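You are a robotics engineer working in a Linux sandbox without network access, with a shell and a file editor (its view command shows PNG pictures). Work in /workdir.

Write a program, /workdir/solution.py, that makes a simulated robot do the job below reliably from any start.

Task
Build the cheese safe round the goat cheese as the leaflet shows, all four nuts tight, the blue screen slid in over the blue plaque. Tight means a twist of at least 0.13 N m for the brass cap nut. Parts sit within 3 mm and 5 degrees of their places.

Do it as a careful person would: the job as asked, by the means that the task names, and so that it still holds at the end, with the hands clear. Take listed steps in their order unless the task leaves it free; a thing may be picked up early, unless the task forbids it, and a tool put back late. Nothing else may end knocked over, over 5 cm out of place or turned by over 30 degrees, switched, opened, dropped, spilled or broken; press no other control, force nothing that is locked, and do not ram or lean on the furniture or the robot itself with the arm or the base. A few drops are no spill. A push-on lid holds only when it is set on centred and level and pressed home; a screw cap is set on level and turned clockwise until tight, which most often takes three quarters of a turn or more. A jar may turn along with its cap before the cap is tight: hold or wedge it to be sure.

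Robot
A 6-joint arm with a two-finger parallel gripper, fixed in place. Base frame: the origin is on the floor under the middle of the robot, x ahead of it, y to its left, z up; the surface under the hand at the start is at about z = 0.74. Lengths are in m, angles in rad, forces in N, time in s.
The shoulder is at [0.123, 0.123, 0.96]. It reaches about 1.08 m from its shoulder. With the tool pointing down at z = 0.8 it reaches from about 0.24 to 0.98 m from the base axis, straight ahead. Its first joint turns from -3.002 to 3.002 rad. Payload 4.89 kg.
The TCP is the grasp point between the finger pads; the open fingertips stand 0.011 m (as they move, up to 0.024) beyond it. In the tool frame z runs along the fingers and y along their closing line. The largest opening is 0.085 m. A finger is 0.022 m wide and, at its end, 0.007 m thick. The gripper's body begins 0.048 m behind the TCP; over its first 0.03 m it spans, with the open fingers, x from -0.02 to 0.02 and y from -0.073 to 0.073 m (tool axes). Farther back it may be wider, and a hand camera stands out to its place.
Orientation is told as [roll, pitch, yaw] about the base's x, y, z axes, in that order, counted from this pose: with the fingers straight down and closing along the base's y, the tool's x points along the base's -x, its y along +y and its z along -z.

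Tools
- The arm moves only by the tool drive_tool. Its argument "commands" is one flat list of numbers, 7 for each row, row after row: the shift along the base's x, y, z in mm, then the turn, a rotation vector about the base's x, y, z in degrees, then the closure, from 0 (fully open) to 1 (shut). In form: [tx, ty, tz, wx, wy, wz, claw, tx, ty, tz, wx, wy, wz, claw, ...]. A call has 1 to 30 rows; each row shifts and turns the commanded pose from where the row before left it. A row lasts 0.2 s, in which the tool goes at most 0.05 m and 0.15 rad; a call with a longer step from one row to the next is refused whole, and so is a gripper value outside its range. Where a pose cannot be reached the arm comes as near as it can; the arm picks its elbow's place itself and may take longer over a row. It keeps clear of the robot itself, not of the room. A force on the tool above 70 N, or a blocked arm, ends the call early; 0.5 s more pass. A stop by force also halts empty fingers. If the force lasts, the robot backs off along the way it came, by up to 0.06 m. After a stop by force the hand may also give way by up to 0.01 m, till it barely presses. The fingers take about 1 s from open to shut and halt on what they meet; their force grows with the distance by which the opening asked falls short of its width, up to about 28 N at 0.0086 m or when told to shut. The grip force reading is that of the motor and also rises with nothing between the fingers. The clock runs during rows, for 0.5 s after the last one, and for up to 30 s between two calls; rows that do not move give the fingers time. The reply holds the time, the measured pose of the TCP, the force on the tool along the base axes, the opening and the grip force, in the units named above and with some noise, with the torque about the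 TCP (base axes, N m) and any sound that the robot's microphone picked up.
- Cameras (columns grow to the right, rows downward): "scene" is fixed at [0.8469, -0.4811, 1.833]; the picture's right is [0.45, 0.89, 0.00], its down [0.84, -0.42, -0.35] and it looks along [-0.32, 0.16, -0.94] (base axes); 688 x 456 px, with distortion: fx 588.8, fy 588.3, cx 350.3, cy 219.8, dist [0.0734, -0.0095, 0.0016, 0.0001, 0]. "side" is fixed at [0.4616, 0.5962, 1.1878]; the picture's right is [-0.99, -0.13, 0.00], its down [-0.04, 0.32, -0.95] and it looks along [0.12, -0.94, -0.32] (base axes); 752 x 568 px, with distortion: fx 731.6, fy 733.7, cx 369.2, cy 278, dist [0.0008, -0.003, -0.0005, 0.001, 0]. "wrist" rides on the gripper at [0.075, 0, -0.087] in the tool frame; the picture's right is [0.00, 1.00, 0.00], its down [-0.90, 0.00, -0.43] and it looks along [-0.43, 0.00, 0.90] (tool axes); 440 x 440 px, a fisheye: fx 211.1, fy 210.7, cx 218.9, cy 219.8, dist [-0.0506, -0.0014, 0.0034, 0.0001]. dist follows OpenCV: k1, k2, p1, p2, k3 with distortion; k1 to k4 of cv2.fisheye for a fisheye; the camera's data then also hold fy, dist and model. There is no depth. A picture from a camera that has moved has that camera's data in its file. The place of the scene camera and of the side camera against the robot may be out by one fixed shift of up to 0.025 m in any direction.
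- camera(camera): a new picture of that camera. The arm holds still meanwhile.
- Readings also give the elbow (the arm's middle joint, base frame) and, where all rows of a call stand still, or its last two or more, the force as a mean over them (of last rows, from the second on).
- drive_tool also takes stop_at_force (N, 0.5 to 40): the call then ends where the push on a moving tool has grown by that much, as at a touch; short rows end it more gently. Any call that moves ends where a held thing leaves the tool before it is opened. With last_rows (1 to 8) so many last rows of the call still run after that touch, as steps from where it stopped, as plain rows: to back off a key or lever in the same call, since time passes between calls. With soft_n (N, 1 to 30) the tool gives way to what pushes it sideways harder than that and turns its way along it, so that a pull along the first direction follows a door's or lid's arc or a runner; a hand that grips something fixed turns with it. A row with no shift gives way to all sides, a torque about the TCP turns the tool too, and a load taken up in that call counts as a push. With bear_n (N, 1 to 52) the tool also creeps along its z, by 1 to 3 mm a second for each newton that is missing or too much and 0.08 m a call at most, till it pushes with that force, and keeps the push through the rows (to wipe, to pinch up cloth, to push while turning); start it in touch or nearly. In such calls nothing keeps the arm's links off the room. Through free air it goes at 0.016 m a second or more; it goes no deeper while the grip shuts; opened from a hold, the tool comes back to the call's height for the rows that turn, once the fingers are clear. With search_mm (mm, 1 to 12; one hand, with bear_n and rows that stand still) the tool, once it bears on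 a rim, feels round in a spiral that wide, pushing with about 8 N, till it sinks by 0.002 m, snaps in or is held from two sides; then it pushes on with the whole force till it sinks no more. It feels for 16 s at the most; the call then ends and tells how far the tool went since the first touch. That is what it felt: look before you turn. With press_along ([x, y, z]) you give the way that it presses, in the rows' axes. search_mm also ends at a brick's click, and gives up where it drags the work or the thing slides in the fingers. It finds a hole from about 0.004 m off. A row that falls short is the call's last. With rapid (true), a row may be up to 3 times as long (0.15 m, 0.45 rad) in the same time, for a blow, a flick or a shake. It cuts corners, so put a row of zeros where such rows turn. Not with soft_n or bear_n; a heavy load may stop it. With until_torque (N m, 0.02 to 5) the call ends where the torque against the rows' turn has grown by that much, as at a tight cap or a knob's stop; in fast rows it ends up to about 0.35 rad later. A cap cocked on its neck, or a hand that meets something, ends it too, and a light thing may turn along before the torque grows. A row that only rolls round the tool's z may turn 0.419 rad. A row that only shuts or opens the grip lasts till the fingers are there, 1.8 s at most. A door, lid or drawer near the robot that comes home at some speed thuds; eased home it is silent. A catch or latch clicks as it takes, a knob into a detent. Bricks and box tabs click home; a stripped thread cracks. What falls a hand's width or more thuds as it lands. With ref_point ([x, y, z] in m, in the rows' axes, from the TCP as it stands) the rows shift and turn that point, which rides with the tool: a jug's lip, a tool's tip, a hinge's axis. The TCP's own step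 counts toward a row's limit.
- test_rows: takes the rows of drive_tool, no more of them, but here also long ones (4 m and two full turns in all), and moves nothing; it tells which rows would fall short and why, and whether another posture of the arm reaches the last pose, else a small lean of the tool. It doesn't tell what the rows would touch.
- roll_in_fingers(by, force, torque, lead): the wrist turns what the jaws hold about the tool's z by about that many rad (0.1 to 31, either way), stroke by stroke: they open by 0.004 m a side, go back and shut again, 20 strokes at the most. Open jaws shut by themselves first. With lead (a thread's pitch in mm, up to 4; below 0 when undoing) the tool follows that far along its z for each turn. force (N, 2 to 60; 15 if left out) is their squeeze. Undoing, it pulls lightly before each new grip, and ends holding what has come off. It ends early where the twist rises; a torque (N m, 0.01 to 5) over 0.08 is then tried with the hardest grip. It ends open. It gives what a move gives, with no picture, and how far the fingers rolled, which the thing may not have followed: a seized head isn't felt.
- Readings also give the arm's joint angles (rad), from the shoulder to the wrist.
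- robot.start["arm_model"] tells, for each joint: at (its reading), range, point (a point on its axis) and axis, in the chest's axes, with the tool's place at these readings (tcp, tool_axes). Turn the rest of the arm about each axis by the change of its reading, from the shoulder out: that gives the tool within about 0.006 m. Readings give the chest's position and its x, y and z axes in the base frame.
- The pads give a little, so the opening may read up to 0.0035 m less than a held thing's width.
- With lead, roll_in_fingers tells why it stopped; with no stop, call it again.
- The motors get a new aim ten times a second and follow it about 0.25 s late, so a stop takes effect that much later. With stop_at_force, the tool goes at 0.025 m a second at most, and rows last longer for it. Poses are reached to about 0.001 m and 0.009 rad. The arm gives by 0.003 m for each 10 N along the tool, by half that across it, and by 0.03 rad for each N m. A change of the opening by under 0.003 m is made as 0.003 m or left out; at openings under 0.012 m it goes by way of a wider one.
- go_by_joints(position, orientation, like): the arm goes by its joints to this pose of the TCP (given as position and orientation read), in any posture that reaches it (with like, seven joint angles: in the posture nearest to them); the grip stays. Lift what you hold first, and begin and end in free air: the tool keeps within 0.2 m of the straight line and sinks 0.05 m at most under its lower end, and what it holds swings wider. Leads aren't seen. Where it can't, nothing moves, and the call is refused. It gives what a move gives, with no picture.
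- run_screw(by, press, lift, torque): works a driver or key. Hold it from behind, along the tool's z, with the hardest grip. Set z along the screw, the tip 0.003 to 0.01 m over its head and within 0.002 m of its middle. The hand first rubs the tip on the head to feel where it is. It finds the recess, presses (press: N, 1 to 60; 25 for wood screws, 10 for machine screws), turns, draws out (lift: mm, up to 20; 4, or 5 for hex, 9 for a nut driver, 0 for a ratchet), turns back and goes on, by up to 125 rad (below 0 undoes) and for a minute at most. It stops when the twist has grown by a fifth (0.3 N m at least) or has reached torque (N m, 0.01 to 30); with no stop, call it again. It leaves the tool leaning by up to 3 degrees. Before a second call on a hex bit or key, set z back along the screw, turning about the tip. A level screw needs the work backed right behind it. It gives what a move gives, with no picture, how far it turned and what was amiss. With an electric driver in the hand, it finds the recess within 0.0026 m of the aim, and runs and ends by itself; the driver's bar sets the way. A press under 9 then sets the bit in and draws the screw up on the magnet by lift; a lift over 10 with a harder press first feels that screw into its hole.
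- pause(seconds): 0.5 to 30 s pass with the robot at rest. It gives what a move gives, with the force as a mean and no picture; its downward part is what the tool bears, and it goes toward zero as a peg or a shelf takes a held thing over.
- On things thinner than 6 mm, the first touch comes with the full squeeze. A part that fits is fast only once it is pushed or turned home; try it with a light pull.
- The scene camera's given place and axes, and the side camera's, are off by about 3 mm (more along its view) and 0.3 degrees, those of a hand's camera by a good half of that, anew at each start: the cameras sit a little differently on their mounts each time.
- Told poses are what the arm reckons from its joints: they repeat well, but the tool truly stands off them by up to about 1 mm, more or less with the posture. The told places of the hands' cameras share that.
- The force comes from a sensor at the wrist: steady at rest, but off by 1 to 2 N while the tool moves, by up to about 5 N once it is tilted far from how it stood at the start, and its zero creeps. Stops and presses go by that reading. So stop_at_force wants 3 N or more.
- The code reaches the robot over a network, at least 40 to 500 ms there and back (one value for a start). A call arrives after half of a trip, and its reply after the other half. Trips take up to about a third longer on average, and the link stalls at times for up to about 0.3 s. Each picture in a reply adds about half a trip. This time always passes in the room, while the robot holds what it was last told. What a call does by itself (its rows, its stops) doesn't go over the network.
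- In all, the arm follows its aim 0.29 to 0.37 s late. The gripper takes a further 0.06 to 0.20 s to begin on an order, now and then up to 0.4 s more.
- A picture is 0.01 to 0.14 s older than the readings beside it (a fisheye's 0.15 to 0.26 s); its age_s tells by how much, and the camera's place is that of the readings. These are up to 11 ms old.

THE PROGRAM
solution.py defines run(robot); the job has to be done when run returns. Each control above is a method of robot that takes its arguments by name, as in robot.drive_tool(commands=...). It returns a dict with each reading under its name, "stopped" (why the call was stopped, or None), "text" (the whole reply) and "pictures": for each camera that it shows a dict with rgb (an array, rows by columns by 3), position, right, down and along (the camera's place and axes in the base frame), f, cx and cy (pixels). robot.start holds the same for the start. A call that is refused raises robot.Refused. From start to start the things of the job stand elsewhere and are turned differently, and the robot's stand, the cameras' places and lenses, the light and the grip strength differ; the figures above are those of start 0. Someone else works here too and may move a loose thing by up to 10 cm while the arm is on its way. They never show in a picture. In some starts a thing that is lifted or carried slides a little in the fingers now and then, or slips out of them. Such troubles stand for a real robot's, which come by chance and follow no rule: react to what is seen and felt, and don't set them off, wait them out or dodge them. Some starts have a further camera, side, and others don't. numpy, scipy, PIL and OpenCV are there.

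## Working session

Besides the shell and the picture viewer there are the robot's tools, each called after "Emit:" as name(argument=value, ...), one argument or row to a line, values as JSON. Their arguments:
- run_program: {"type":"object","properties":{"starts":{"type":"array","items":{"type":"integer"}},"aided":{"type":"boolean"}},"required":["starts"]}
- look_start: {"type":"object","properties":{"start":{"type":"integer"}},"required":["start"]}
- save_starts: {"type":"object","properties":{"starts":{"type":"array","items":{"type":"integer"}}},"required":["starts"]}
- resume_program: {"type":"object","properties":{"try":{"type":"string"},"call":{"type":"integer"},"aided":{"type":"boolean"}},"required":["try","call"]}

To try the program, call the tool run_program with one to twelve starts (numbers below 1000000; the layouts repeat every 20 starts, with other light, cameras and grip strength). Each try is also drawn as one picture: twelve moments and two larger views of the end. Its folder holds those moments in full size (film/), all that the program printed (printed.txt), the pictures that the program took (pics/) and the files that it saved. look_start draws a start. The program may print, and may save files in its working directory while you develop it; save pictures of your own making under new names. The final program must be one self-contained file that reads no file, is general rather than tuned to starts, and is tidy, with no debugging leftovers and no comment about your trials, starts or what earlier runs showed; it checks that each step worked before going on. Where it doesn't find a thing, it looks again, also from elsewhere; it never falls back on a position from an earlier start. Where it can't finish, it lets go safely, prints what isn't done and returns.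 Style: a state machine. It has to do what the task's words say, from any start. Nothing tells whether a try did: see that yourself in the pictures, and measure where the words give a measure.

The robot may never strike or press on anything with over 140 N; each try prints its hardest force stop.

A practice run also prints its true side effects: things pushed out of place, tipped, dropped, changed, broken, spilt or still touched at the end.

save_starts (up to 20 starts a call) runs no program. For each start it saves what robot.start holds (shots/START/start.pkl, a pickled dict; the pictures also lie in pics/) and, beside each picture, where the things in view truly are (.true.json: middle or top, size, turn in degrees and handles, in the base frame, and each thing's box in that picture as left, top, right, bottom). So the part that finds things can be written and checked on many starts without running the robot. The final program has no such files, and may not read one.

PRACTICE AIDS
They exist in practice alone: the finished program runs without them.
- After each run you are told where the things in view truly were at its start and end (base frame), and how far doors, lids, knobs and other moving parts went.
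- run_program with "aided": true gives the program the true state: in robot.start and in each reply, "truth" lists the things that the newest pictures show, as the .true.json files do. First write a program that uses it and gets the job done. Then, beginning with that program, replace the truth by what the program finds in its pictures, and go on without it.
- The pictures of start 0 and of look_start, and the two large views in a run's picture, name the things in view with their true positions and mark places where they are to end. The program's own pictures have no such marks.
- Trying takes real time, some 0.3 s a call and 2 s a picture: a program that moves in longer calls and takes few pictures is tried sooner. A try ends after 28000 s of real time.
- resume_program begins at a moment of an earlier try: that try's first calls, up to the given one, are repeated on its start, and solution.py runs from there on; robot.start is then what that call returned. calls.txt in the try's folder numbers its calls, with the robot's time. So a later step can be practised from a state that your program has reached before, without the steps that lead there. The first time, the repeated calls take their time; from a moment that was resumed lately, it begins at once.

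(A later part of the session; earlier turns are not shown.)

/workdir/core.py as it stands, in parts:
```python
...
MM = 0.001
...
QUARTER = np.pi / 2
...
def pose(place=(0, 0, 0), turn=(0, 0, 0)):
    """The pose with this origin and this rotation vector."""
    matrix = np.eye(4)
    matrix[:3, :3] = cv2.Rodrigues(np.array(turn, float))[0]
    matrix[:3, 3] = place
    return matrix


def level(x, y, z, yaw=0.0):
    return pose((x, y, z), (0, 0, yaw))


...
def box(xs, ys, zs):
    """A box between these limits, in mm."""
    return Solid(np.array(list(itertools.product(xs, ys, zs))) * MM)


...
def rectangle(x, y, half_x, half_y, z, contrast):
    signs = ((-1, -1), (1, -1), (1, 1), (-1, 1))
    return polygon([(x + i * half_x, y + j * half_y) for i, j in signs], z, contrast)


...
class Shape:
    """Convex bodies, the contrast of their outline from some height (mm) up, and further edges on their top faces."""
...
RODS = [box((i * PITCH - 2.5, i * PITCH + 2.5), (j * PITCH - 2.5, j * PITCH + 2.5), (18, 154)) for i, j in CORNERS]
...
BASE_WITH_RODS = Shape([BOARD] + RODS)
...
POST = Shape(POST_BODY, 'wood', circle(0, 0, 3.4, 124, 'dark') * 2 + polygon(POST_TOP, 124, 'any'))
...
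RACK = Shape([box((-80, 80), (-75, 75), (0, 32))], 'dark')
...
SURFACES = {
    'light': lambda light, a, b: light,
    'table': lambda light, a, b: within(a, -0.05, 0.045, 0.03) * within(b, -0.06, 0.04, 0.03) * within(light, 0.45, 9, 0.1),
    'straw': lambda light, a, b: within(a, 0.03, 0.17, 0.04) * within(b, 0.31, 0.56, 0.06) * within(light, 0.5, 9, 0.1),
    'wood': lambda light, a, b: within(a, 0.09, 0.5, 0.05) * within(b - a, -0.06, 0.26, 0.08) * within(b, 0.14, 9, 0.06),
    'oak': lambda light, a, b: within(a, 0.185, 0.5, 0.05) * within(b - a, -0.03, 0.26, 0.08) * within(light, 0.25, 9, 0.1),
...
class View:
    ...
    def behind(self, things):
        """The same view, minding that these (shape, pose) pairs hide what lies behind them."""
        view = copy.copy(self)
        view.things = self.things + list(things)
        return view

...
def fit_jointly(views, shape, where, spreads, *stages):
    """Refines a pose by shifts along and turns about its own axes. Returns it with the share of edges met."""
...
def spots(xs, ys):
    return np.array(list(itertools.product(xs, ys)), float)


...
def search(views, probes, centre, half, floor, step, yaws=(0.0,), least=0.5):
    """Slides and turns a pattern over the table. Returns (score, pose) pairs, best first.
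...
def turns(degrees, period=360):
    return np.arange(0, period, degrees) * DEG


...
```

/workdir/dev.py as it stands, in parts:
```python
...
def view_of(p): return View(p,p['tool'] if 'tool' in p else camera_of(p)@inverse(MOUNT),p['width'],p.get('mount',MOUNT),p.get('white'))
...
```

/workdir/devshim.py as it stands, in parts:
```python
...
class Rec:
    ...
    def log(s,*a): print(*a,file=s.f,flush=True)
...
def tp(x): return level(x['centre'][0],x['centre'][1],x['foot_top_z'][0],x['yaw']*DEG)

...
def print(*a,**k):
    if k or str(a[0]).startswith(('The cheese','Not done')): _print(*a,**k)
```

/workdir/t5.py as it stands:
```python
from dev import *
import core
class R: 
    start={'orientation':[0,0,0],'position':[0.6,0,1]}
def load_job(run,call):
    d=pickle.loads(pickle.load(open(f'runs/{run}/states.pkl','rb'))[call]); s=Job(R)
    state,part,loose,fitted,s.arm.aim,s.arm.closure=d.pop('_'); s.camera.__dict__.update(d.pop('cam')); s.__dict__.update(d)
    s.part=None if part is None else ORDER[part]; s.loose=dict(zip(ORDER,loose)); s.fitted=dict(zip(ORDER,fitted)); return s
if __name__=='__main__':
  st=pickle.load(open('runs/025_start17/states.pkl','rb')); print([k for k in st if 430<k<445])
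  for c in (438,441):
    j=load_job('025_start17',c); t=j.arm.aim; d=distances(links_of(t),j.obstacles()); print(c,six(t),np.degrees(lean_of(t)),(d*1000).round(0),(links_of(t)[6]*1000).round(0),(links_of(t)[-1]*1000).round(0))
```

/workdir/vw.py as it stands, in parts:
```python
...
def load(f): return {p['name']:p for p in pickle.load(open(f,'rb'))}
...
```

```bash
cd /workdir && cat > l5.py <<'EOF'
from t5 import *
SURFACES['edge']=lambda light,a,b: np.tanh(np.linalg.norm([np.gradient(v) for v in (np.log(light),a,b)],axis=(0,1))/0.08)
LOG=Shape([box((-62,62),(-15,15),(-15,15))],'any',rectangle(0,0,62,15,15,'any'),outline_from=-99)
ON_LOG=pose(turn=(0,QUARTER,0))@pose(-POST.middle)
def cands(views,centre,half,floor,n=6,heights=(30,39,48)):
    out=[]
    lengths=range(-54,55,18)
    for z in heights:
        probes=[('oak',z,spots(lengths,(-9,9)),2),('edge',z,spots(lengths,(-16,16)),2),('edge',z,spots((-63,63),(-9,0,9)),1),('edge',z,spots((-80,80),(-16,16)),-0.5)]
        out+=[(s,w@level(0,0,(z-15)*MM)) for s,w in search(views,probes,centre,half,floor,2.5*MM,turns(4,180),0.3)[:n]]
    return sorted(out,key=lambda p:-p[0])
def fit_log(views,where,floor):
    stages=(4,3,2),(2,1.5,1.5)
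    where,share=fit_jointly(views,LOG,where,(5*MM,5*MM,10*MM,0.1,0.15,0.05),*stages)
    return where,share
def scene(p,T):
    base=p['base']; things=[(BASE_WITH_RODS,base)]
    things=[(Shape(RODS),base)]+[(POST,tp(x)) for x in T if x['tilt']<3 or x['tilt']>177]
    if p['rack'] is not None: things.append((RACK,p['rack']))
    return things
if __name__=='__main__':
    cases=pickle.load(open('posts.pkl','rb')); t0=time.time()
    for run,tag,ps,T in cases:
        L=[x for x in T if 20<x['tilt']<160]
        views=[view_of(p).behind(scene(p,T)) for p in ps]; floor=ps[0]['floor']
        for name,vs in (('all',views),('one',views[:1])):
            C=cands(vs,ps[0]['base'][:3,3],0.22,floor)
            s=''
            for x in L:
                r=[(k,c[0]) for k,c in enumerate(C) if np.linalg.norm(c[1][:2,3]-x['centre'][:2])<0.012]
                s+=' | z%d t%d: '%((x['centre'][2]-0.74)*1000,x['tilt'])+('rank %d %.2f'%r[0] if r else 'NONE')
            f=[c[0] for c in C if all(np.linalg.norm(c[1][:2,3]-x['centre'][:2])>0.025 for x in L)]
            print(run,tag,name,s,' false %.2f'%max(f+[0]))
    print(time.time()-t0)
EOF
python3 l5.py
```

```text
050_start400 DATA all  | z33 t90: rank 0 0.59  false 0.47
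050_start400 DATA one  | z33 t90: rank 6 0.59  false 0.76
051_start401 DATA all  | z21 t90: rank 0 0.78  false 0.49
051_start401 DATA one  | z21 t90: NONE  false 0.72
051_start402 DATA all  | z15 t90: rank 0 0.74  false 0.48
051_start402 DATA one  | z15 t90: rank 0 0.73  false 0.57
051_start403 DATA all  | z15 t90: rank 0 0.61  false 0.57
051_start403 DATA one  | z15 t90: NONE  false 0.73
051_start404 DATA all  | z15 t90: NONE  false 0.59
051_start404 DATA one  | z15 t90: NONE  false 0.67
051_start405 DATA all  | z15 t90: rank 0 0.71  false 0.52
051_start405 DATA one  | z15 t90: NONE  false 0.46
051_start406 DATA all  | z15 t90: rank 0 0.82  false 0.43
051_start406 DATA one  | z15 t90: rank 0 0.70  false 0.54
051_start407 DATA all  | z15 t90: rank 0 0.80  false 0.56
051_start407 DATA one  | z15 t90: NONE  false 0.75
051_start408 DATA all   false 0.56
051_start408 DATA one   false 0.70
051_start409 DATA all  | z15 t90: rank 0 0.77  false 0.45
051_start409 DATA one  | z15 t90: rank 8 0.50  false 0.71
051_start410 DATA all  | z15 t90: NONE  false 0.59
051_start410 DATA one  | z15 t90: NONE  false 0.56
051_start411 DATA all  | z15 t90: rank 0 0.80  false 0.44
051_start411 DATA one  | z15 t90: rank 1 0.77  false 0.76
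051_start412 DATA all  | z15 t90: rank 0 0.75  false 0.40
051_start412 DATA one  | z15 t90: rank 0 0.78  false 0.54
052_start413 DATA2 all   false 0.49
052_start413 DATA2 one   false 0.65
052_start413 DATA3 all  | z18 t83: NONE  false 0.51
052_start413 DATA3 one  | z18 t83: NONE  false 0.66
052_start414 DATA1 all  | z30 t102: rank 0 0.66  false 0.51
052_start414 DATA1 one  | z30 t102: rank 0 0.74  false 0.62
052_start414 DATA2 all  | z33 t90: rank 2 0.58 | z30 t102: rank 0 0.65  false 0.49
052_start414 DATA2 one  | z33 t90: rank 8 0.55 | z30 t102: rank 0 0.75  false 0.61
054_start415 DATA1 all  | z27 t100: rank 0 0.75  false 0.44
054_start415 DATA1 one  | z27 t100: NONE  false 0.56
054_start415 DATA2 all  | z27 t100: rank 0 0.73 | z24 t90: rank 2 0.61  false 0.46
054_start415 DATA2 one  | z27 t100: NONE | z24 t90: rank 0 0.59  false 0.56
054_start416 DATA1 all  | z33 t90: rank 1 0.62  false 0.63
054_start416 DATA1 one  | z33 t90: rank 4 0.64  false 0.73
054_start416 DATA2 all  | z33 t90: rank 0 0.63  false 0.57
054_start416 DATA2 one  | z33 t90: rank 2 0.64  false 0.66
054_start416 DATA3 all  | z33 t90: rank 1 0.64 | z33 t90: rank 0 0.66  false 0.55
054_start416 DATA3 one  | z33 t90: rank 2 0.69 | z33 t90: rank 0 0.72  false 0.65
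054_start417 DATA1 all  | z33 t90: rank 0 0.71  false 0.47
054_start417 DATA1 one  | z33 t90: rank 0 0.76  false 0.65
054_start417 DATA2 all  | z33 t90: rank 0 0.62  false 0.48
054_start417 DATA2 one  | z33 t90: rank 0 0.69  false 0.67
054_start417 DATA3 all  | z33 t90: rank 0 0.62  false 0.50
054_start417 DATA3 one  | z33 t90: rank 0 0.72  false 0.62
054_start418 DATA1 all  | z33 t90: rank 0 0.62  false 0.60
054_start418 DATA1 one  | z33 t90: rank 0 0.70  false 0.68
054_start418 DATA2 all  | z33 t90: rank 0 0.66  false 0.62
054_start418 DATA2 one  | z33 t90: rank 0 0.69  false 0.69
054_start419 DATA1 all  | z28 t102: rank 0 0.71  false 0.53
054_start419 DATA1 one  | z28 t102: rank 0 0.75  false 0.61
054_start419 DATA2 all  | z28 t102: rank 1 0.71 | z15 t90: rank 0 0.77  false 0.53
054_start419 DATA2 one  | z28 t102: rank 1 0.75 | z15 t90: rank 3 0.75  false 0.58
054_start420 DATA1 all  | z15 t90: rank 0 0.77  false 0.45
054_start420 DATA1 one  | z15 t90: rank 0 0.79  false 0.67
054_start420 DATA2 all  | z15 t90: rank 0 0.76 | z33 t90: rank 2 0.68  false 0.50
054_start420 DATA2 one  | z15 t90: rank 0 0.76 | z33 t90: rank 6 0.64  false 0.69
054_start421 DATA1 all  | z26 t100: rank 0 0.74  false 0.51
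054_start421 DATA1 one  | z26 t100: rank 0 0.77  false 0.68
054_start421 DATA2 all  | z33 t90: rank 2 0.69 | z26 t100: rank 0 0.76  false 0.52
054_start421 DATA2 one  | z33 t90: rank 6 0.65 | z26 t100: rank 0 0.78  false 0.74
054_start422 DATA1 all  | z15 t90: rank 0 0.75  false 0.56
054_start422 DATA1 one  | z15 t90: rank 0 0.72  false 0.60
054_start422 DATA3 all  | z15 t90: rank 1 0.75 | z15 t90: rank 0 0.76  false 0.53
054_start422 DATA3 one  | z15 t90: rank 2 0.71 | z15 t90: rank 0 0.76  false 0.61
054_start423 DATA2 all   false 0.58
054_start423 DATA2 one   false 0.71
054_start423 DATA3 all  | z15 t90: rank 0 0.73  false 0.59
054_start423 DATA3 one  | z15 t90: rank 3 0.70  false 0.71
054_start424 DATA1 all   false 0.62
054_start424 DATA1 one   false 0.63
054_start424 DATA2 all  | z33 t90: rank 0 0.55  false 0.49
054_start424 DATA2 one  | z33 t90: rank 4 0.60  false 0.64
24.62355089187622
```

```bash
cd /workdir; ls; wc -l src/*; cat l5.py; cat build.sh mk.sh
```

```text
__pycache__
build.sh
cal004.pkl
cam0.py
core.py
dev.py
devjob.py
devshim.py
ds.py
e1.py
e2.py
e3.py
e4.py
e5.py
e6.py
e7.py
ed.py
ev.sh
g1.pkl
g1.py
g2.py
l1.py
l2.py
l3.py
l4.py
l5.py
lg.sh
lib0.py
mk.sh
nuts.pkl
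nuts_fit.pkl
old
pics
posts.pkl
runs
s1.py
s2.py
shots
solution.py
src
start0
t1.py
t10.py
t11.py
t12.py
t13.py
t14.py
t15.py
t16.py
t17.py
t18.py
t19.py
t2.py
t20.py
t21.py
t22.py
t23.py
t24.py
t25.py
t26.py
t27.py
t28.py
t29.py
t3.py
t30.py
t31.py
t32.py
t33.py
t34.py
t35.py
t36.py
t37.py
t38.py
t39.py
t4.py
t40.py
t41.py
t42.py
t43.py
t44.py
t45.py
t46.py
t5.py
t6.py
t7.py
t8.py
t9.py
t_aim.py
t_b.py
t_c.py
t_cal.py
t_l.py
t_pl.py
t_r.py
t_s.py
t_s2.py
t_s3.py
tables.pkl
truth.py
v
vw.py
x1.py
x2.py
x3.py
x4.py
x5.py
x6.py
x7.py
x8.py
x9.py
x_twist.py
   208 src/10_geometry.py
    77 src/20_parts.py
   384 src/30_vision.py
   323 src/40_detect.py
   272 src/50_arm.py
   243 src/60_kinds.py
   748 src/70_job.py
  2255 total
from t5 import *
SURFACES['edge']=lambda light,a,b: np.tanh(np.linalg.norm([np.gradient(v) for v in (np.log(light),a,b)],axis=(0,1))/0.08)
LOG=Shape([box((-62,62),(-15,15),(-15,15))],'any',rectangle(0,0,62,15,15,'any'),outline_from=-99)
ON_LOG=pose(turn=(0,QUARTER,0))@pose(-POST.middle)
def cands(views,centre,half,floor,n=6,heights=(30,39,48)):
    out=[]
    lengths=range(-54,55,18)
    for z in heights:
        probes=[('oak',z,spots(lengths,(-9,9)),2),('edge',z,spots(lengths,(-16,16)),2),('edge',z,spots((-63,63),(-9,0,9)),1),('edge',z,spots((-80,80),(-16,16)),-0.5)]
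        out+=[(s,w@level(0,0,(z-15)*MM)) for s,w in search(views,probes,centre,half,floor,2.5*MM,turns(4,180),0.3)[:n]]
    return sorted(out,key=lambda p:-p[0])
def fit_log(views,where,floor):
    stages=(4,3,2),(2,1.5,1.5)
    where,share=fit_jointly(views,LOG,where,(5*MM,5*MM,10*MM,0.1,0.15,0.05),*stages)
    return where,share
def scene(p,T):
    base=p['base']; things=[(BASE_WITH_RODS,base)]
    things=[(Shape(RODS),base)]+[(POST,tp(x)) for x in T if x['tilt']<3 or x['tilt']>177]
    if p['rack'] is not None: things.append((RACK,p['rack']))
    return things
if __name__=='__main__':
    cases=pickle.load(open('posts.pkl','rb')); t0=time.time()
    for run,tag,ps,T in cases:
        L=[x for x in T if 20<x['tilt']<160]
        views=[view_of(p).behind(scene(p,T)) for p in ps]; floor=ps[0]['floor']
        for name,vs in (('all',views),('one',views[:1])):
            C=cands(vs,ps[0]['base'][:3,3],0.22,floor)
            s=''
            for x in L:
                r=[(k,c[0]) for k,c in enumerate(C) if np.linalg.norm(c[1][:2,3]-x['centre'][:2])<0.012]
                s+=' | z%d t%d: '%((x['centre'][2]-0.74)*1000,x['tilt'])+('rank %d %.2f'%r[0] if r else 'NONE')
            f=[c[0] for c in C if all(np.linalg.norm(c[1][:2,3]-x['centre'][:2])>0.025 for x in L)]
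            print(run,tag,name,s,' false %.2f'%max(f+[0]))
    print(time.time()-t0)
#!/bin/bash
cd /workdir; cat src/[0-9]*.py > core.py
#!/bin/bash
cd /workdir; ./build.sh; (cat core.py devshim.py; echo "RESUME=${1:-None}"; cat devjob.py $2) > solution.py; python3 -m py_compile solution.py
```

```bash
cd /workdir; cat src/10_geometry.py src/20_parts.py
```

```text
import contextlib
import copy
import enum
import functools
import itertools

import cv2
import numpy as np
from scipy import ndimage, sparse
from scipy.spatial import ConvexHull
from scipy.spatial.transform import Rotation

MM = 0.001
DEG = np.pi / 180
QUARTER = np.pi / 2
UP = np.array([0.0, 0.0, 1.0])


# ---------------------------------------------------------------- rigid poses (4 x 4)

def pose(place=(0, 0, 0), turn=(0, 0, 0)):
    """The pose with this origin and this rotation vector."""
    matrix = np.eye(4)
    matrix[:3, :3] = cv2.Rodrigues(np.array(turn, float))[0]
    matrix[:3, 3] = place
    return matrix


def level(x, y, z, yaw=0.0):
    return pose((x, y, z), (0, 0, yaw))


def inverse(matrix):
    result = np.eye(4)
    result[:3, :3] = matrix[:3, :3].T
    result[:3, 3] = -matrix[:3, :3].T @ matrix[:3, 3]
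    return result


def carry(matrix, points):
    return np.asarray(points, float) @ matrix[:3, :3].T + matrix[:3, 3]


def shifted(matrix, by):
    return pose(by) @ matrix


def turn_of(matrix):
    return Rotation.from_matrix(matrix[:3, :3]).as_rotvec()


def yaw_of(matrix):
    """The heading of a pose's y axis less a quarter turn; holds for the tool pointing down too."""
    return np.arctan2(-matrix[0, 1], matrix[1, 1])


def tilt_of(matrix):
    return np.arccos(np.clip(matrix[2, 2], -1, 1))


def is_upright(matrix):
    return tilt_of(matrix) < 5 * DEG


def wrap(angle, period=2 * np.pi):
    return (angle + period / 2) % period - period / 2


def bearing(place):
    return np.arctan2(place[1], place[0])


def heading(angle):
    return np.array([np.cos(angle), np.sin(angle), 0.0])


def unit(vectors):
    return vectors / (np.linalg.norm(vectors, axis=-1, keepdims=True) + 1e-12)


def apart(a, b):
    """The distance of two poses in plan view."""
    return np.linalg.norm(a[:2, 3] - b[:2, 3])


DOWN = pose(turn=(0, np.pi, 0))


def tool_down(place, yaw):
    return level(*place, yaw) @ DOWN


# ---------------------------------------------------------------- shapes

class Solid:
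    """A convex body: its bounding planes and its edges."""

    def __init__(self, points):
        self.points = np.asarray(points, float)
        hull = ConvexHull(self.points)
        self.planes, face = np.unique(np.round(hull.equations, 7) + 0.0, axis=0, return_inverse=True)
        face = face.ravel()
        ends, sides = [], []
        for i, j in itertools.product(range(len(face)), range(3)):
            other = hull.neighbors[i, j]
            if other > i and face[i] != face[other]:
                ends.append(self.points[np.delete(hull.simplices[i], j)])
                sides.append((face[i], face[other]))
        self.ends, self.sides = np.array(ends), np.array(sides)

    def outline(self, eye):
        """The edges that bound the body as seen from the eye."""
        front = self.planes[:, :3] @ eye + self.planes[:, 3] > 0
        return self.ends[front[self.sides[:, 0]] != front[self.sides[:, 1]]]

    def hides(self, eye, points, grow=0.0):
        """Which of the lines from the eye to these points pass through the body."""
        start = self.planes[:, :3] @ eye + self.planes[:, 3] - grow
        slope = (points - eye) @ self.planes[:, :3].T
        cut = -start / np.where(np.abs(slope) < 1e-12, 1e-12, slope)
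        enter = np.where(slope < 0, cut, 0).max(axis=1)
        leave = np.where(slope >= 0, cut, 1).min(axis=1)
        return enter < np.minimum(leave, 1)

    def distance(self, points):
        """A lower bound of the points' distances from the body, negative inside."""
        return (points @ self.planes[:, :3].T + self.planes[:, 3]).max(axis=1)


def box(xs, ys, zs):
    """A box between these limits, in mm."""
    return Solid(np.array(list(itertools.product(xs, ys, zs))) * MM)


def prism(half, outline):
    """A body of (y, z) corners that reaches this far to either side along x, in mm."""
    return Solid(np.array([(x, y, z) for x in (-half, half) for y, z in outline]) * MM)


def turned(*rings, corners=16):
    """A body of revolution from (radius, height) pairs, in mm."""
    angles = np.arange(corners) * 2 * np.pi / corners
    return Solid(np.array([(r * np.cos(a), r * np.sin(a), z) for r, z in rings for a in angles]) * MM)


def polygon(corners, z, contrast):
    """Edges round a level patch whose corners run anticlockwise, in mm."""
    points = np.array([(x, y, z) for x, y in corners]) * MM
    return [(a, b, contrast) for a, b in zip(points, np.roll(points, -1, axis=0))]


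def rectangle(x, y, half_x, half_y, z, contrast):
    signs = ((-1, -1), (1, -1), (1, 1), (-1, 1))
    return polygon([(x + i * half_x, y + j * half_y) for i, j in signs], z, contrast)


def circle(x, y, radius, z, contrast):
    angles = np.arange(12) * np.pi / 6
    return polygon(zip(x + 1.03 * radius * np.cos(angles), y + 1.03 * radius * np.sin(angles)), z, contrast)


class Shape:
    """Convex bodies, the contrast of their outline from some height (mm) up, and further edges on their top faces."""

    def __init__(self, solids, contrast=None, marks=(), outline_from=-1):
        self.solids, self.contrast, self.marks, self.outline_from = solids, contrast, list(marks), outline_from * MM
        self.points = np.vstack([solid.points for solid in solids])
        self.middle = (self.points.min(axis=0) + self.points.max(axis=0)) / 2
        self.radius = np.linalg.norm(self.points - self.middle, axis=1).max()

    def wire(self):
        """Points along all edges."""
        return np.vstack([np.linspace(a, b, int(np.linalg.norm(b - a) / (7 * MM)) + 2) for solid in self.solids for a, b in solid.ends])


def distances(points, things):
    """Lower bounds of the points' distances from the nearest of these (shape, pose) pairs."""
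    return np.min([solid.distance(carry(inverse(where), points)) for shape, where in things for solid in shape.solids], axis=0)


def gap(thing, others, enough=0.03):
    """The least distance from a (shape, pose) to any of the others, as far as it is under enough."""
    least = enough
    for other in others:
        if np.linalg.norm(carry(thing[1], thing[0].middle) - carry(other[1], other[0].middle)) < thing[0].radius + other[0].radius + least:
            for (shape, where), (against, there) in ((thing, other), (other, thing)):
                points = carry(inverse(there) @ where, shape.wire)
                points = points[np.linalg.norm(points - against.middle, axis=1) < against.radius + enough]
                if len(points):
                    least = min(least, *(solid.distance(points).min() for solid in against.solids))
    return least


# ---------------------------------------------------------------- ways over a grid

def cheapest_ways(costs, starts):
    """For each cell of a grid over x, y and heading, the cost of the cheapest way to it and the cell before it on that way.

    The heading wraps round, and changes only along with the place.
    """
    cells = np.arange(costs.size).reshape(costs.shape)
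    steps = [step for step in itertools.product((-1, 0, 1), repeat=3) if any(step[:2])]
    targets = np.column_stack([np.roll(cells, step, (0, 1, 2)).ravel() for step in steps])
    weights = costs.ravel()[targets] * np.linalg.norm(steps, axis=1)
    weights[cells[0].ravel()] = weights[cells[:, -1].ravel()] = np.inf
    graph = sparse.csr_matrix((weights.ravel(), targets.ravel(), np.arange(costs.size + 1) * len(steps)))
    return sparse.csgraph.dijkstra(graph, indices=starts, return_predecessors=True, min_only=True)[:2]

# ---------------------------------------------------------------- the kit (mm, each part from the middle of its underside)

TABLE = 0.74
PITCH = 80
CORNERS = ((-1, -1), (1, -1), (1, 1), (-1, 1))
RACK_SLOTS = (-57, -19, 19, 57)

BOARD = box((-104, 104), (-104, 104), (0, 18))
RODS = [box((i * PITCH - 2.5, i * PITCH + 2.5), (j * PITCH - 2.5, j * PITCH + 2.5), (18, 154)) for i, j in CORNERS]
BASE = Shape([BOARD], 'wood', rectangle(0, 0, 50.1, 50.1, 19, 'straw'))
BASE_TOP = Shape([BOARD], 'wood', BASE.marks, outline_from=17)
BASE_WITH_RODS = Shape([BOARD] + RODS)

POST_TOP = ((-15, -15), (15, -15), (15, -4), (10.5, -4), (10.5, 4), (15, 4),
            (15, 15), (4, 15), (4, 10.5), (-4, 10.5), (-4, 15), (-15, 15))
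POST_BODY = [box((-15, 15), (-15, 15), (0, 124))]
POST_OUTLINE = Shape(POST_BODY, 'wood')
POST_BLANK = Shape(POST_BODY, 'wood', circle(0, 0, 3.4, 124, 'dark') + rectangle(0, 0, 15, 15, 124, 'any'))
POST = Shape(POST_BODY, 'wood', circle(0, 0, 3.4, 124, 'dark') * 2 + polygon(POST_TOP, 124, 'any'))

PANE = box((-68.5, 68.5), (-3, 3), (0, 119))
TAB = box((-24, 24), (-3, 3), (119, 158))
FLY_SCREEN = Shape([PANE], None, rectangle(0, 0, 68.5, 3, 119, 'wood'))
BLUE_SCREEN = Shape([PANE, TAB], None, rectangle(0, 0, 68.5, 3, 119, 'blue') + rectangle(0, 0, 14, 3, 158, 'blue')[::2])
STILE = Shape([box((54.5, 68.5), (-3, 3), (0, 119))], 'any')
FRAME = Shape([box((-68.5, 68.5), (-59.5, 59.5), (-3, 3))], 'any', rectangle(0, 0, 54.5, 45.5, 3, 'any'))
ON_FRAME = pose((0, 59.5 * MM, 0), (QUARTER, 0, 0))  # a screen's pose from the middle of its frame, face up
RACK = Shape([box((-80, 80), (-75, 75), (0, 32))], 'dark')

HANDLE = Solid([(i * x * MM, j * 9 * MM, z * MM) for i, j in CORNERS for x, z in ((38, 8), (33, 31), (28, 35))])
ROOF_SLOT = rectangle(0, -PITCH, 69.5, 4, 8, 'dark')
ROOF = Shape([box((-102, 102), (-102, 102), (0, 8)), HANDLE], 'wood', ROOF_SLOT)
ROOF_TOP = Shape(ROOF.solids, None, rectangle(0, 0, 102, 102, 8, 'any') + ROOF_SLOT)

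NUT = Shape([turned((9.2, 0), (9.2, 18), (5, 20.4), (1, 21))], 'brass')
CHEESE = Shape([turned((24.7, 0), (27.2, 4), (27.2, 29), (24.7, 33))], 'any')
CHEESE_ON_STRAW = Shape([turned((25.2, 0), (27.7, 4), (27.7, 29), (25.2, 33))], 'blue')
TABLE_TOP = Shape([box((-681, 681), (-360, 360), (-120, 0))], None, rectangle(0, 0, 681, 360, 0, 'pale'))
LEAFLET = Shape([prism(212, ((-96, 0), (-96, 3), (92, 266), (97, 0)))])
LEAFLET_FACE = Shape([prism(210, ((-96, 3), (92, 266), (96, 262)))], 'pale')


# ---------------------------------------------------------------- the robot (the hand in the tool's frame)

MOUNT = pose((0.0751, 0, -0.0872)) @ pose(turn=(0, -0.445, 0)) @ pose(turn=(0, 0, QUARTER))
WIDEST = 0.085


def fingertip(opening):
    """How far the fingertips stand beyond the TCP at this opening."""
    return -0.033 + np.sqrt(0.057 ** 2 - (opening / 2 - 0.006) ** 2)


def gripper_shape(opening):
    return gripper_of(round(opening / MM))


@functools.cache
def gripper_of(millimetres):
    half, tip = millimetres / 2, fingertip(millimetres * MM) / MM

    def plate(side, half_x, outline):
        return prism(half_x, [(side * y, z) for y, z in outline])

    solids = [box((-20, 20), (-40, 40), (-100, -46))]
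    for side in (-1, 1):
        solids += [
            plate(side, 11, [(half, tip), (half + 7, tip), (half + 13, tip - 7), (half + 13, tip - 42), (half, tip - 42)]),
            plate(side, 19.5, [(half + 1, tip - 38), (half + 13, tip - 38), (19, -70), (6, -70)]),
            plate(side, 14, [(half + 13, tip - 42), (half + 28, tip - 43), (61 + half / 3.5, -62 - half / 3),
                             (61 + half / 3.5, -95), (30, -95)])]
    return Shape(solids)


STAND = Shape([box((-150, 150), (-150, 150), (0, 900))])
WRIST = Shape([turned((39, -98), (45, -240), corners=10), box((-55, -30), (-17, 17), (-125, -80)), box((38, 97), (-14, 14), (-125, -81))])
```

```bash
cd /workdir; cat src/30_vision.py
```

```text
# ---------------------------------------------------------------- pictures

CLIPPED = 249
CONTRASTS = {
    'dark': (-0.33, -0.33, -0.33),
    'pale': (0.33, 0.33, 0.33),
    'wood': (1.0, 0.0, -1.0),
    'straw': (-0.5, 1.0, -0.5),
    'brass': (0.6, 0.4, -1.0),
    'blue': (-1.0, 0.0, 1.0),
    'any': (0.0, 0.0, 0.0),
}


def within(values, low, high, soft):
    return np.clip(0.5 + np.minimum(values - low, high - values) / soft, 0, 1)


# Surfaces by brightness (the table's is 1) and the logarithms of red over green and green over blue.
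SURFACES = {
    'light': lambda light, a, b: light,
    'table': lambda light, a, b: within(a, -0.05, 0.045, 0.03) * within(b, -0.06, 0.04, 0.03) * within(light, 0.45, 9, 0.1),
    'straw': lambda light, a, b: within(a, 0.03, 0.17, 0.04) * within(b, 0.31, 0.56, 0.06) * within(light, 0.5, 9, 0.1),
    'wood': lambda light, a, b: within(a, 0.09, 0.5, 0.05) * within(b - a, -0.06, 0.26, 0.08) * within(b, 0.14, 9, 0.06),
    'oak': lambda light, a, b: within(a, 0.185, 0.5, 0.05) * within(b - a, -0.03, 0.26, 0.08) * within(light, 0.25, 9, 0.1),
    'base': lambda *colour: np.maximum(SURFACES['oak'](*colour), SURFACES['straw'](*colour)),
    'pine': lambda light, a, b: within(a, 0.09, 0.21, 0.04) * within(b - a, 0.01, 0.2, 0.06) * within(light, 0.55, 9, 0.15),
    'brass': lambda light, a, b: within(a, 0.05, 0.4, 0.05) * within(b - a, 0.4, 9, 0.16) * within(light, 0.25, 9, 0.1),
    'blue': lambda light, a, b: within(a + b, -9, -0.22, 0.15) * within(light, 0.08, 9, 0.04),
    'dark': lambda light, a, b: within(light, -9, 0.45, 0.15),
    'rind': lambda light, a, b: within(a, -0.01, 0.07, 0.03) * within(b, 0.035, 0.16, 0.03) * within(light, 0.6, 9, 0.1),
    'print': lambda light, a, b: np.maximum(within(a + b, 0.12, 9, 0.08), within(light, -9, 0.5, 0.1)),
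}


def camera_of(picture):
    axes = np.array([picture['right'], picture['down'], picture['along']], float).T
    return pose(picture['position'], Rotation.from_matrix(axes).as_rotvec())


class View:
    """A picture of the hand camera, with the tool's pose and the fingers' opening."""

    def __init__(self, picture, tool, opening, mount=MOUNT, white=None):
        self.lens = np.array([picture['f'], picture.get('fy', picture['f'])])
        self.middle = np.array([picture['cx'], picture['cy']])
        self.dist = picture['dist']
        self.tool, self.camera, self.maps = tool, tool @ mount, {}
        self.hand, self.things = [(gripper_shape(opening), tool)], []
        raw = np.asarray(picture['rgb'], np.float32)
        self.white, brightness = table_white(raw, white)
        self.rgb = raw / (self.white * brightness).astype(np.float32)
        self.clipped = raw > CLIPPED
        self.size = np.array(raw.shape[1::-1])

    @property
    def eye(self):
        return self.camera[:3, 3]

    def pixels(self, local):
        """The pixels of points given in the camera's frame."""
        k = self.dist
        radius = np.hypot(local[..., 0], local[..., 1]) + 1e-12
        angle = np.arctan2(radius, local[..., 2])
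        square = np.minimum(angle, 1.6) ** 2
        gain = angle / radius * (1 + square * (k[0] + square * (k[1] + square * (k[2] + square * k[3]))))
        return local[..., :2] * gain[..., None] * self.lens + self.middle

    def project(self, points):
        return self.pixels(carry(inverse(self.camera), points))

    def rays(self, pixels):
        """Where these pixels would lie in a pinhole camera of focal length 1."""
        flat = (np.reshape(pixels, (-1, 1, 2)) - self.middle) / self.lens
        return cv2.fisheye.undistortPoints(flat, np.eye(3), np.array(self.dist[:4], float)).astype(np.float32)

    def framed(self, pixels):
        return np.linalg.norm(pixels - (self.size - 1) / 2, axis=-1) < self.size[0] / 2 - 4

    def behind(self, things):
        """The same view, minding that these (shape, pose) pairs hide what lies behind them."""
        view = copy.copy(self)
        view.things = self.things + list(things)
        return view

    def sees(self, points):
        """Which points lie in the picture and are not hidden."""
        flat = np.reshape(points, (-1, 3))
        seen = self.framed(self.project(flat))
        for shape, where in self.hand + self.things:
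            back = inverse(where)
            eye, local = carry(back, self.eye), carry(back, flat[seen])
            hidden = np.zeros(len(local), bool)
            for solid in shape.solids:
                hidden |= solid.hides(eye, local, 1.5 * MM)
            seen[np.flatnonzero(seen)[hidden]] = False
        return seen.reshape(np.shape(points)[:-1])

    def colours(self, points):
        return sample(self.rgb, self.project(points))

    def clear(self):
        """The pixels that show the room, not the hand or what it holds."""
        grid = np.dstack(np.meshgrid(np.arange(self.size[0]), np.arange(self.size[1])))
        mask = self.framed(grid).astype(np.uint8)
        shares = np.linspace(0, 1, 7)[:, None, None]
        for shape, where in self.hand:
            for solid in shape.solids:
                points = solid.ends[:, 0] * shares + solid.ends[:, 1] * (1 - shares)
                pixels = self.project(carry(where, points.reshape(-1, 3)))
                cv2.fillConvexPoly(mask, cv2.convexHull(pixels.astype(np.int32)), 0)
        return cv2.erode(mask, np.ones((7, 7), np.uint8)).astype(np.float32)

    def creases(self):
        """For four directions, how near each pixel is to an edge across that direction; 0 on the hand."""
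        smooth = cv2.GaussianBlur(np.log(self.rgb + 0.08), (0, 0), 0.8)
        down, right = np.gradient(smooth, axis=(0, 1))
        slopes = [np.linalg.norm(right * np.cos(angle) + down * np.sin(angle), axis=2) for angle in np.arange(4) * np.pi / 4]
        return [cv2.GaussianBlur((np.tanh(slope / 0.1) - 0.35).astype(np.float32) * self.clear, (0, 0), 1.0) for slope in slopes]

    def map_of(self, kind):
        """For each pixel, how much it looks like this kind of surface, from 0 to 1. Overexposed colours are guessed."""
        if kind not in self.maps:
            red, green, blue = np.moveaxis(cv2.GaussianBlur(self.rgb, (0, 0), 0.7) + 0.02, 2, 0)
            a, b = np.log(red / green), np.log(green / blue)
            b = np.where(self.clipped[..., 1], np.maximum(1.25 * b, 0), b)
            a = np.where(self.clipped[..., 0], np.maximum(a, np.minimum(b / 2, 0.125)), a)
            self.maps[kind] = SURFACES[kind]((red + green + blue) / 3, a, b)
        return self.maps[kind]


def sample(image, pixels, how=cv2.INTER_LINEAR):
    flat = np.reshape(pixels, (-1, 2)).astype(np.float32)
    count = len(flat)
    grid = np.pad(flat, ((0, 1024 - count % 1024), (0, 0))).reshape(-1, 1024, 2)
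    values = cv2.remap(image, grid[..., 0], grid[..., 1], how, borderMode=cv2.BORDER_REPLICATE)
    return values.reshape((-1,) + image.shape[2:])[:count].reshape(np.shape(pixels)[:-1] + image.shape[2:])


def table_white(raw, white=None):
    """The colour cast and the brightness of the pale table top in a picture."""
    pixels = cv2.blur(raw, (5, 5))[::3, ::3].reshape(-1, 3) + 1.0
    shade = pixels / (1.0 if white is None else white)
    pale = (shade.max(axis=1) - shade.min(axis=1) < 0.2 * shade.max(axis=1)) & (shade.mean(axis=1) > 70)
    if pale.sum() < 50:
        return (np.ones(3) if white is None else white), 170.0
    pixels, lights = pixels[pale], pixels[pale].mean(axis=1)
    brightness = np.percentile(lights, 75)
    if white is None:
        table = pixels[lights > 0.82 * brightness]
        table = table[table.max(axis=1) <= max(CLIPPED, np.percentile(table.max(axis=1), 5))]
        white = np.median(table / table.mean(axis=1, keepdims=True), axis=0)
    return white, brightness


# ---------------------------------------------------------------- fitting shapes to edges

class Edges:
    """Points along the edges of a shape that a view should show, in the shape's frame."""

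    def __init__(self, view, shape, where, spacing=2.5, hidden_too=False):
        self.view = view
        eye = carry(inverse(where), view.eye)
        lines = [(a, b, contrast, np.cross(UP, b - a), False) for a, b, contrast in shape.marks if eye[2] > a[2]]
        for solid in shape.solids if shape.contrast else ():
            middle = solid.points.mean(axis=0)
            for a, b in solid.outline(eye):
                across = np.cross(b - a, a - eye)
                if min(a[2], b[2]) > shape.outline_from:
                    lines.append((a, b, shape.contrast, across * np.sign(across @ (middle - a)), True))
        rows = []
        for a, b, contrast, inward, is_outline in lines:
            length = np.linalg.norm(np.diff(view.project(carry(where, [a, b])), axis=0))
            count = int(np.clip(length / spacing + 0.5, 1, 60))
            trim = min(0.4, 1.5 / max(length, 1e-6)) if count > 2 else 0.0
            for share in trim + (1 - 2 * trim) * (np.arange(count) + 0.5) / count:
                rows.append([*(a + share * (b - a)), *unit(b - a), *unit(inward), *CONTRASTS[contrast], is_outline])
        rows = np.array(rows).reshape(-1, 13)
        points, inward, is_outline = rows[:, :3], rows[:, 6:9], rows[:, 12:] > 0
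        keep = view.sees(carry(where, points)) | hidden_too
        outside = points - inward * 0.3 * MM
        probe = np.where(is_outline, eye + 3 * (outside - eye), points + UP * 0.3 * MM)
        for solid in shape.solids:
            keep &= ~solid.hides(eye, probe)
        rows = rows[keep]
        self.points, self.along, self.inward, self.contrast = rows[:, :3], rows[:, 3:6], rows[:, 6:9], rows[:, 9:12]

    def lay(self, local):
        """The points' pixels and inward normals, with the shape at this pose in the camera's frame."""
        stack = np.array([self.points, self.points + self.along * 1e-4, self.points + self.inward * 1e-4])
        pixels, ahead, within = self.view.pixels(carry(local, stack))
        normals = unit((ahead - pixels)[:, ::-1] * (-1, 1))
        return pixels, normals * np.sign(np.sum(normals * (within - pixels), axis=1, keepdims=True))

    def steps(self, pixels, normals, offsets):
        """How strongly the picture steps the expected way at these offsets along the normals."""
        sideways = np.array([-1.0, 0.0, 1.0])[:, None, None, None] * (normals[:, ::-1] * (-1, 1))[:, None]
        places = pixels[:, None] + offsets[:, None] * normals[:, None] + sideways
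        half = 0.75 * normals[:, None]
        change = (sample(self.view.rgb, places + half, cv2.INTER_CUBIC)
                  - sample(self.view.rgb, places - half, cv2.INTER_CUBIC)).mean(axis=0)
        signed = np.einsum('noc,nc->no', change, self.contrast)
        return np.where(self.contrast.any(axis=1)[:, None], signed, np.linalg.norm(change, axis=2) * 0.6)

    def match(self, local, reach):
        """The nearest strong edge to each point: its pixel, the normal and a weight."""
        pixels, normals = self.lay(local)
        offsets = np.arange(-reach - 0.5, reach + 0.75, 0.5)
        steps = self.steps(pixels, normals, offsets)
        inner = steps[:, 1:-1]
        peaks = (inner >= steps[:, :-2]) & (inner > steps[:, 2:])
        ranking = np.where(peaks, inner, 0) * np.exp(-0.5 * (offsets[1:-1] / reach) ** 2)
        best, rows = ranking.argmax(axis=1) + 1, np.arange(len(pixels))
        before, top, after = steps[rows, best - 1], steps[rows, best], steps[rows, best + 1]
        fine = np.clip(0.5 * (before - after) / np.minimum(before - 2 * top + after, -1e-6), -0.5, 0.5)
        weights = np.clip((top - 0.015) / 0.05, 0, 1) * (ranking.max(axis=1) > 0)
        return pixels + (offsets[best] + 0.5 * fine)[:, None] * normals, normals, weights

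    def score(self, local):
        """The mean evidence for the edges with the shape at this pose."""
        if len(self.points) < 6:
            return -1.0
        pixels, normals = self.lay(local)
        steps = self.steps(pixels, normals, np.array([-1.0, 0.0, 1.0])).max(axis=1)
        return np.mean(np.clip(steps / 0.12, -0.3, 1))


def adjust(edge_sets, locals_of, spreads, reaches=(5, 3, 2, 1.5), start=None):
    """Fits parameters to edges.

    locals_of(values) gives each set's pose in its camera's frame; the values are drawn to zero as
    far as their spreads allow. Returns the values and the share of edge points that were met.
    """
    spreads = np.asarray(spreads, float)
    values = np.zeros(len(spreads)) if start is None else np.array(start, float)
    if sum(len(edges.points) for edges in edge_sets) < 6:
        return values, 0.0
    for reach in reaches:
        matches = [edges.match(local, reach) if len(edges.points) else None
                   for edges, local in zip(edge_sets, locals_of(values))]
        weights = np.concatenate([match[2] for match in matches if match])

        def misses(trial):
            return np.concatenate([np.sum((edges.view.pixels(carry(local, edges.points)) - match[0]) * match[1], axis=1)
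                                   for edges, local, match in zip(edge_sets, locals_of(trial), matches) if match])

        errors = misses(values)
        slopes = np.array([(misses(values + step) - errors) / 1e-5 for step in np.eye(len(values)) * 1e-5]).T
        change = np.zeros(len(values))
        for scale in (0.6 * reach, 0.4 * reach, 0.3 * reach, 0.3 * reach):
            trust = weights / (1 + ((errors + slopes @ change) / scale) ** 2) ** 2
            change = -np.linalg.solve(slopes.T @ (slopes * trust[:, None]) + np.diag(spreads ** -2),
                                      slopes.T @ (errors * trust) + values * spreads ** -2)
        values = values + change
    return values, np.mean((weights > 0.2) & (np.abs(misses(values)) < 1.0))


def resting(where, turn=0.3):
    """The spreads, in its own axes, of a thing that may slide and turn on a level top."""
    up = np.abs(where[2, :3])
    return np.concatenate([20 * MM * (1 - up), turn * up]) + 1e-6


def fit_jointly(views, shape, where, spreads, *stages):
    """Refines a pose by shifts along and turns about its own axes. Returns it with the share of edges met."""
    values = np.zeros(6)

    def moved(trial):
        return where @ pose(trial[:3], trial[3:])

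    for reaches in stages:
        values, share = adjust([Edges(view, shape, moved(values)) for view in views],
                               lambda trial: [inverse(view.camera) @ moved(trial) for view in views], spreads, reaches, values)
    return moved(values), share


def fit(view, shape, where, spreads=None, reaches=(5, 3, 2)):
    """The same for one view. Without spreads, the thing rests on a level top."""
    return fit_jointly([view], shape, where, resting(where) if spreads is None else spreads, reaches, (1.5, 1.5))


def fit_level(views, shape, rough):
    """The same for the place and the heading of a large thing."""
    return fit_jointly(views, shape, rough, resting(rough, 0.1), (9, 7, 5, 3), (3, 2, 1.5))


def evidence(view, shape, where):
    """How strongly a view shows the edges of a shape at this pose."""
    return Edges(view, shape, where).score(inverse(view.camera) @ where)


def misfit(view, shape, where):
    """By how many pixels the outline of a shape at this pose misses that in a view. Its colour outside the outline adds to that."""
    edges, local = Edges(view, shape, where, spacing=1.0), inverse(view.camera) @ where
    if len(edges.points) < 6:
        return np.inf
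    pixels, (matched, normals, weights) = edges.lay(local)[0], edges.match(local, 2)
    misses = np.where(weights > 0.2, np.minimum(np.abs(np.sum((matched - pixels) * normals, axis=1)), 1.5), 1.5)
    return np.sqrt(np.mean(misses ** 2)) + 3 * sample(view.map_of(shape.contrast), pixels - normals).mean()


def calibrate(views, base):
    """The hand camera's pose on the tool and the base's pose, from views of it with the hand turned different ways."""
    def poses_of(values):
        return MOUNT @ pose(values[:3], values[3:6]), base @ level(*values[6:])

    spreads = [2 * MM] * 3 + [0.003] * 3 + [0.02, 0.02, 1.5 * MM, 0.2]
    values = np.zeros(len(spreads))
    for reaches in ((6, 4, 3), (2, 1.5, 1.5)):
        mount, where = poses_of(values)
        for view in views:
            view.camera = view.tool @ mount
        values, share = adjust([Edges(view, BASE, where) for view in views],
                               lambda trial: [inverse(view.tool @ poses_of(trial)[0]) @ poses_of(trial)[1] for view in views],
                               spreads, reaches, values)
    return *poses_of(values), share


STILL = (0.3 * MM, 0.2 * MM, 0.5 * MM, 0.002, 0.002, 0.002)
SINKING = (0.2 * MM, 0.2 * MM, 2 * MM, 0.002, 0.002, 0.002)
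LOOSE = (3 * MM, 0.3 * MM, 5 * MM, 0.02, 0.05, 0.005)


def fit_held(view, shape, held, slack):
    """A held thing's pose in the tool's frame, given where it was last and how far it can slide.

    A straight slide is believed readily, any other change only where the picture speaks clearly for it.
    """
    still, score = settle_held(view, shape, held, STILL)
    sunk, sunk_score = scan_held(view, shape, held, slack)
    moved, moved_score = search_held(view, shape, held, slack)
    if moved_score > max(score, sunk_score) + 0.1:
        return moved
    return sunk if sunk_score > max(0.7, score - 0.03) else still


def slid(held, values):
    return pose(values[:3], values[3:]) @ held


def settle_held(view, shape, held, spreads):
    """Refines a held thing's pose in the tool's frame. Returns it with the evidence for its edges."""
    local = inverse(view.camera) @ view.tool
    edges = Edges(view, shape, view.tool @ held)
    if len(edges.points) < 6:
        return held, 0.0
    values, _ = adjust([edges], lambda trial: [local @ slid(held, trial)], spreads, (2.5, 1.5, 1.5))
    return slid(held, values), edges.score(local @ slid(held, values))


def scan_held(view, shape, held, slack):
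    """How far a held thing has slid straight up or down. Returns its pose in the tool's frame with the evidence for its edges."""
    local = inverse(view.camera) @ view.tool
    edges = Edges(view, shape, view.tool @ held, hidden_too=True)
    options = [shifted(held, -view.tool[2, :3] * slide) for slide in np.arange(-16 * MM, slack, MM)]
    return settle_held(view, shape, max(options, key=lambda option: edges.score(local @ option)), SINKING)


def search_held(view, shape, held, slack):
    """Where a held thing has slid and turned to. Returns its pose in the tool's frame with the evidence for its edges."""
    local = inverse(view.camera) @ view.tool
    edges = Edges(view, shape, view.tool @ held, spacing=4, hidden_too=True)
    normals = edges.lay(local @ held)[1]
    directions = np.round(np.arctan2(normals[:, 1], normals[:, 0]) / (np.pi / 4)).astype(int) % 4
    points = carry(held, edges.points)

    def scores(trials):
        moved = np.einsum('tij,pj->tpi', Rotation.from_rotvec(trials[:, 3:]).as_matrix(), points) + trials[:, None, :3]
        pixels = view.pixels(carry(local, moved))
        return sum(sample(view.creases[k], pixels[:, directions == k]).sum(axis=1) for k in np.unique(directions))

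    random = np.random.default_rng(0)
    spreads = np.array([5 * MM, 0.2 * MM, 0, 0.02, 0.08, 0.003])
    trials = random.normal(size=(5000, 6)) * spreads
    trials[:, :3] -= random.uniform(-8 * MM, slack, (len(trials), 1)) * view.tool[2, :3]
    spreads[2] = 6 * MM
    for shrink in (0.25, 0.12, 0.06):
        best = trials[np.argsort(-scores(trials))[:60]]
        trials = np.vstack([best, np.repeat(best, 25, axis=0) + random.normal(size=(1500, 6)) * spreads * shrink])
    best = trials[np.argsort(-scores(trials))[[0, 5, 20]]]
    return max((settle_held(view, shape, slid(held, values), LOOSE) for values in best), key=lambda pair: pair[1])
```

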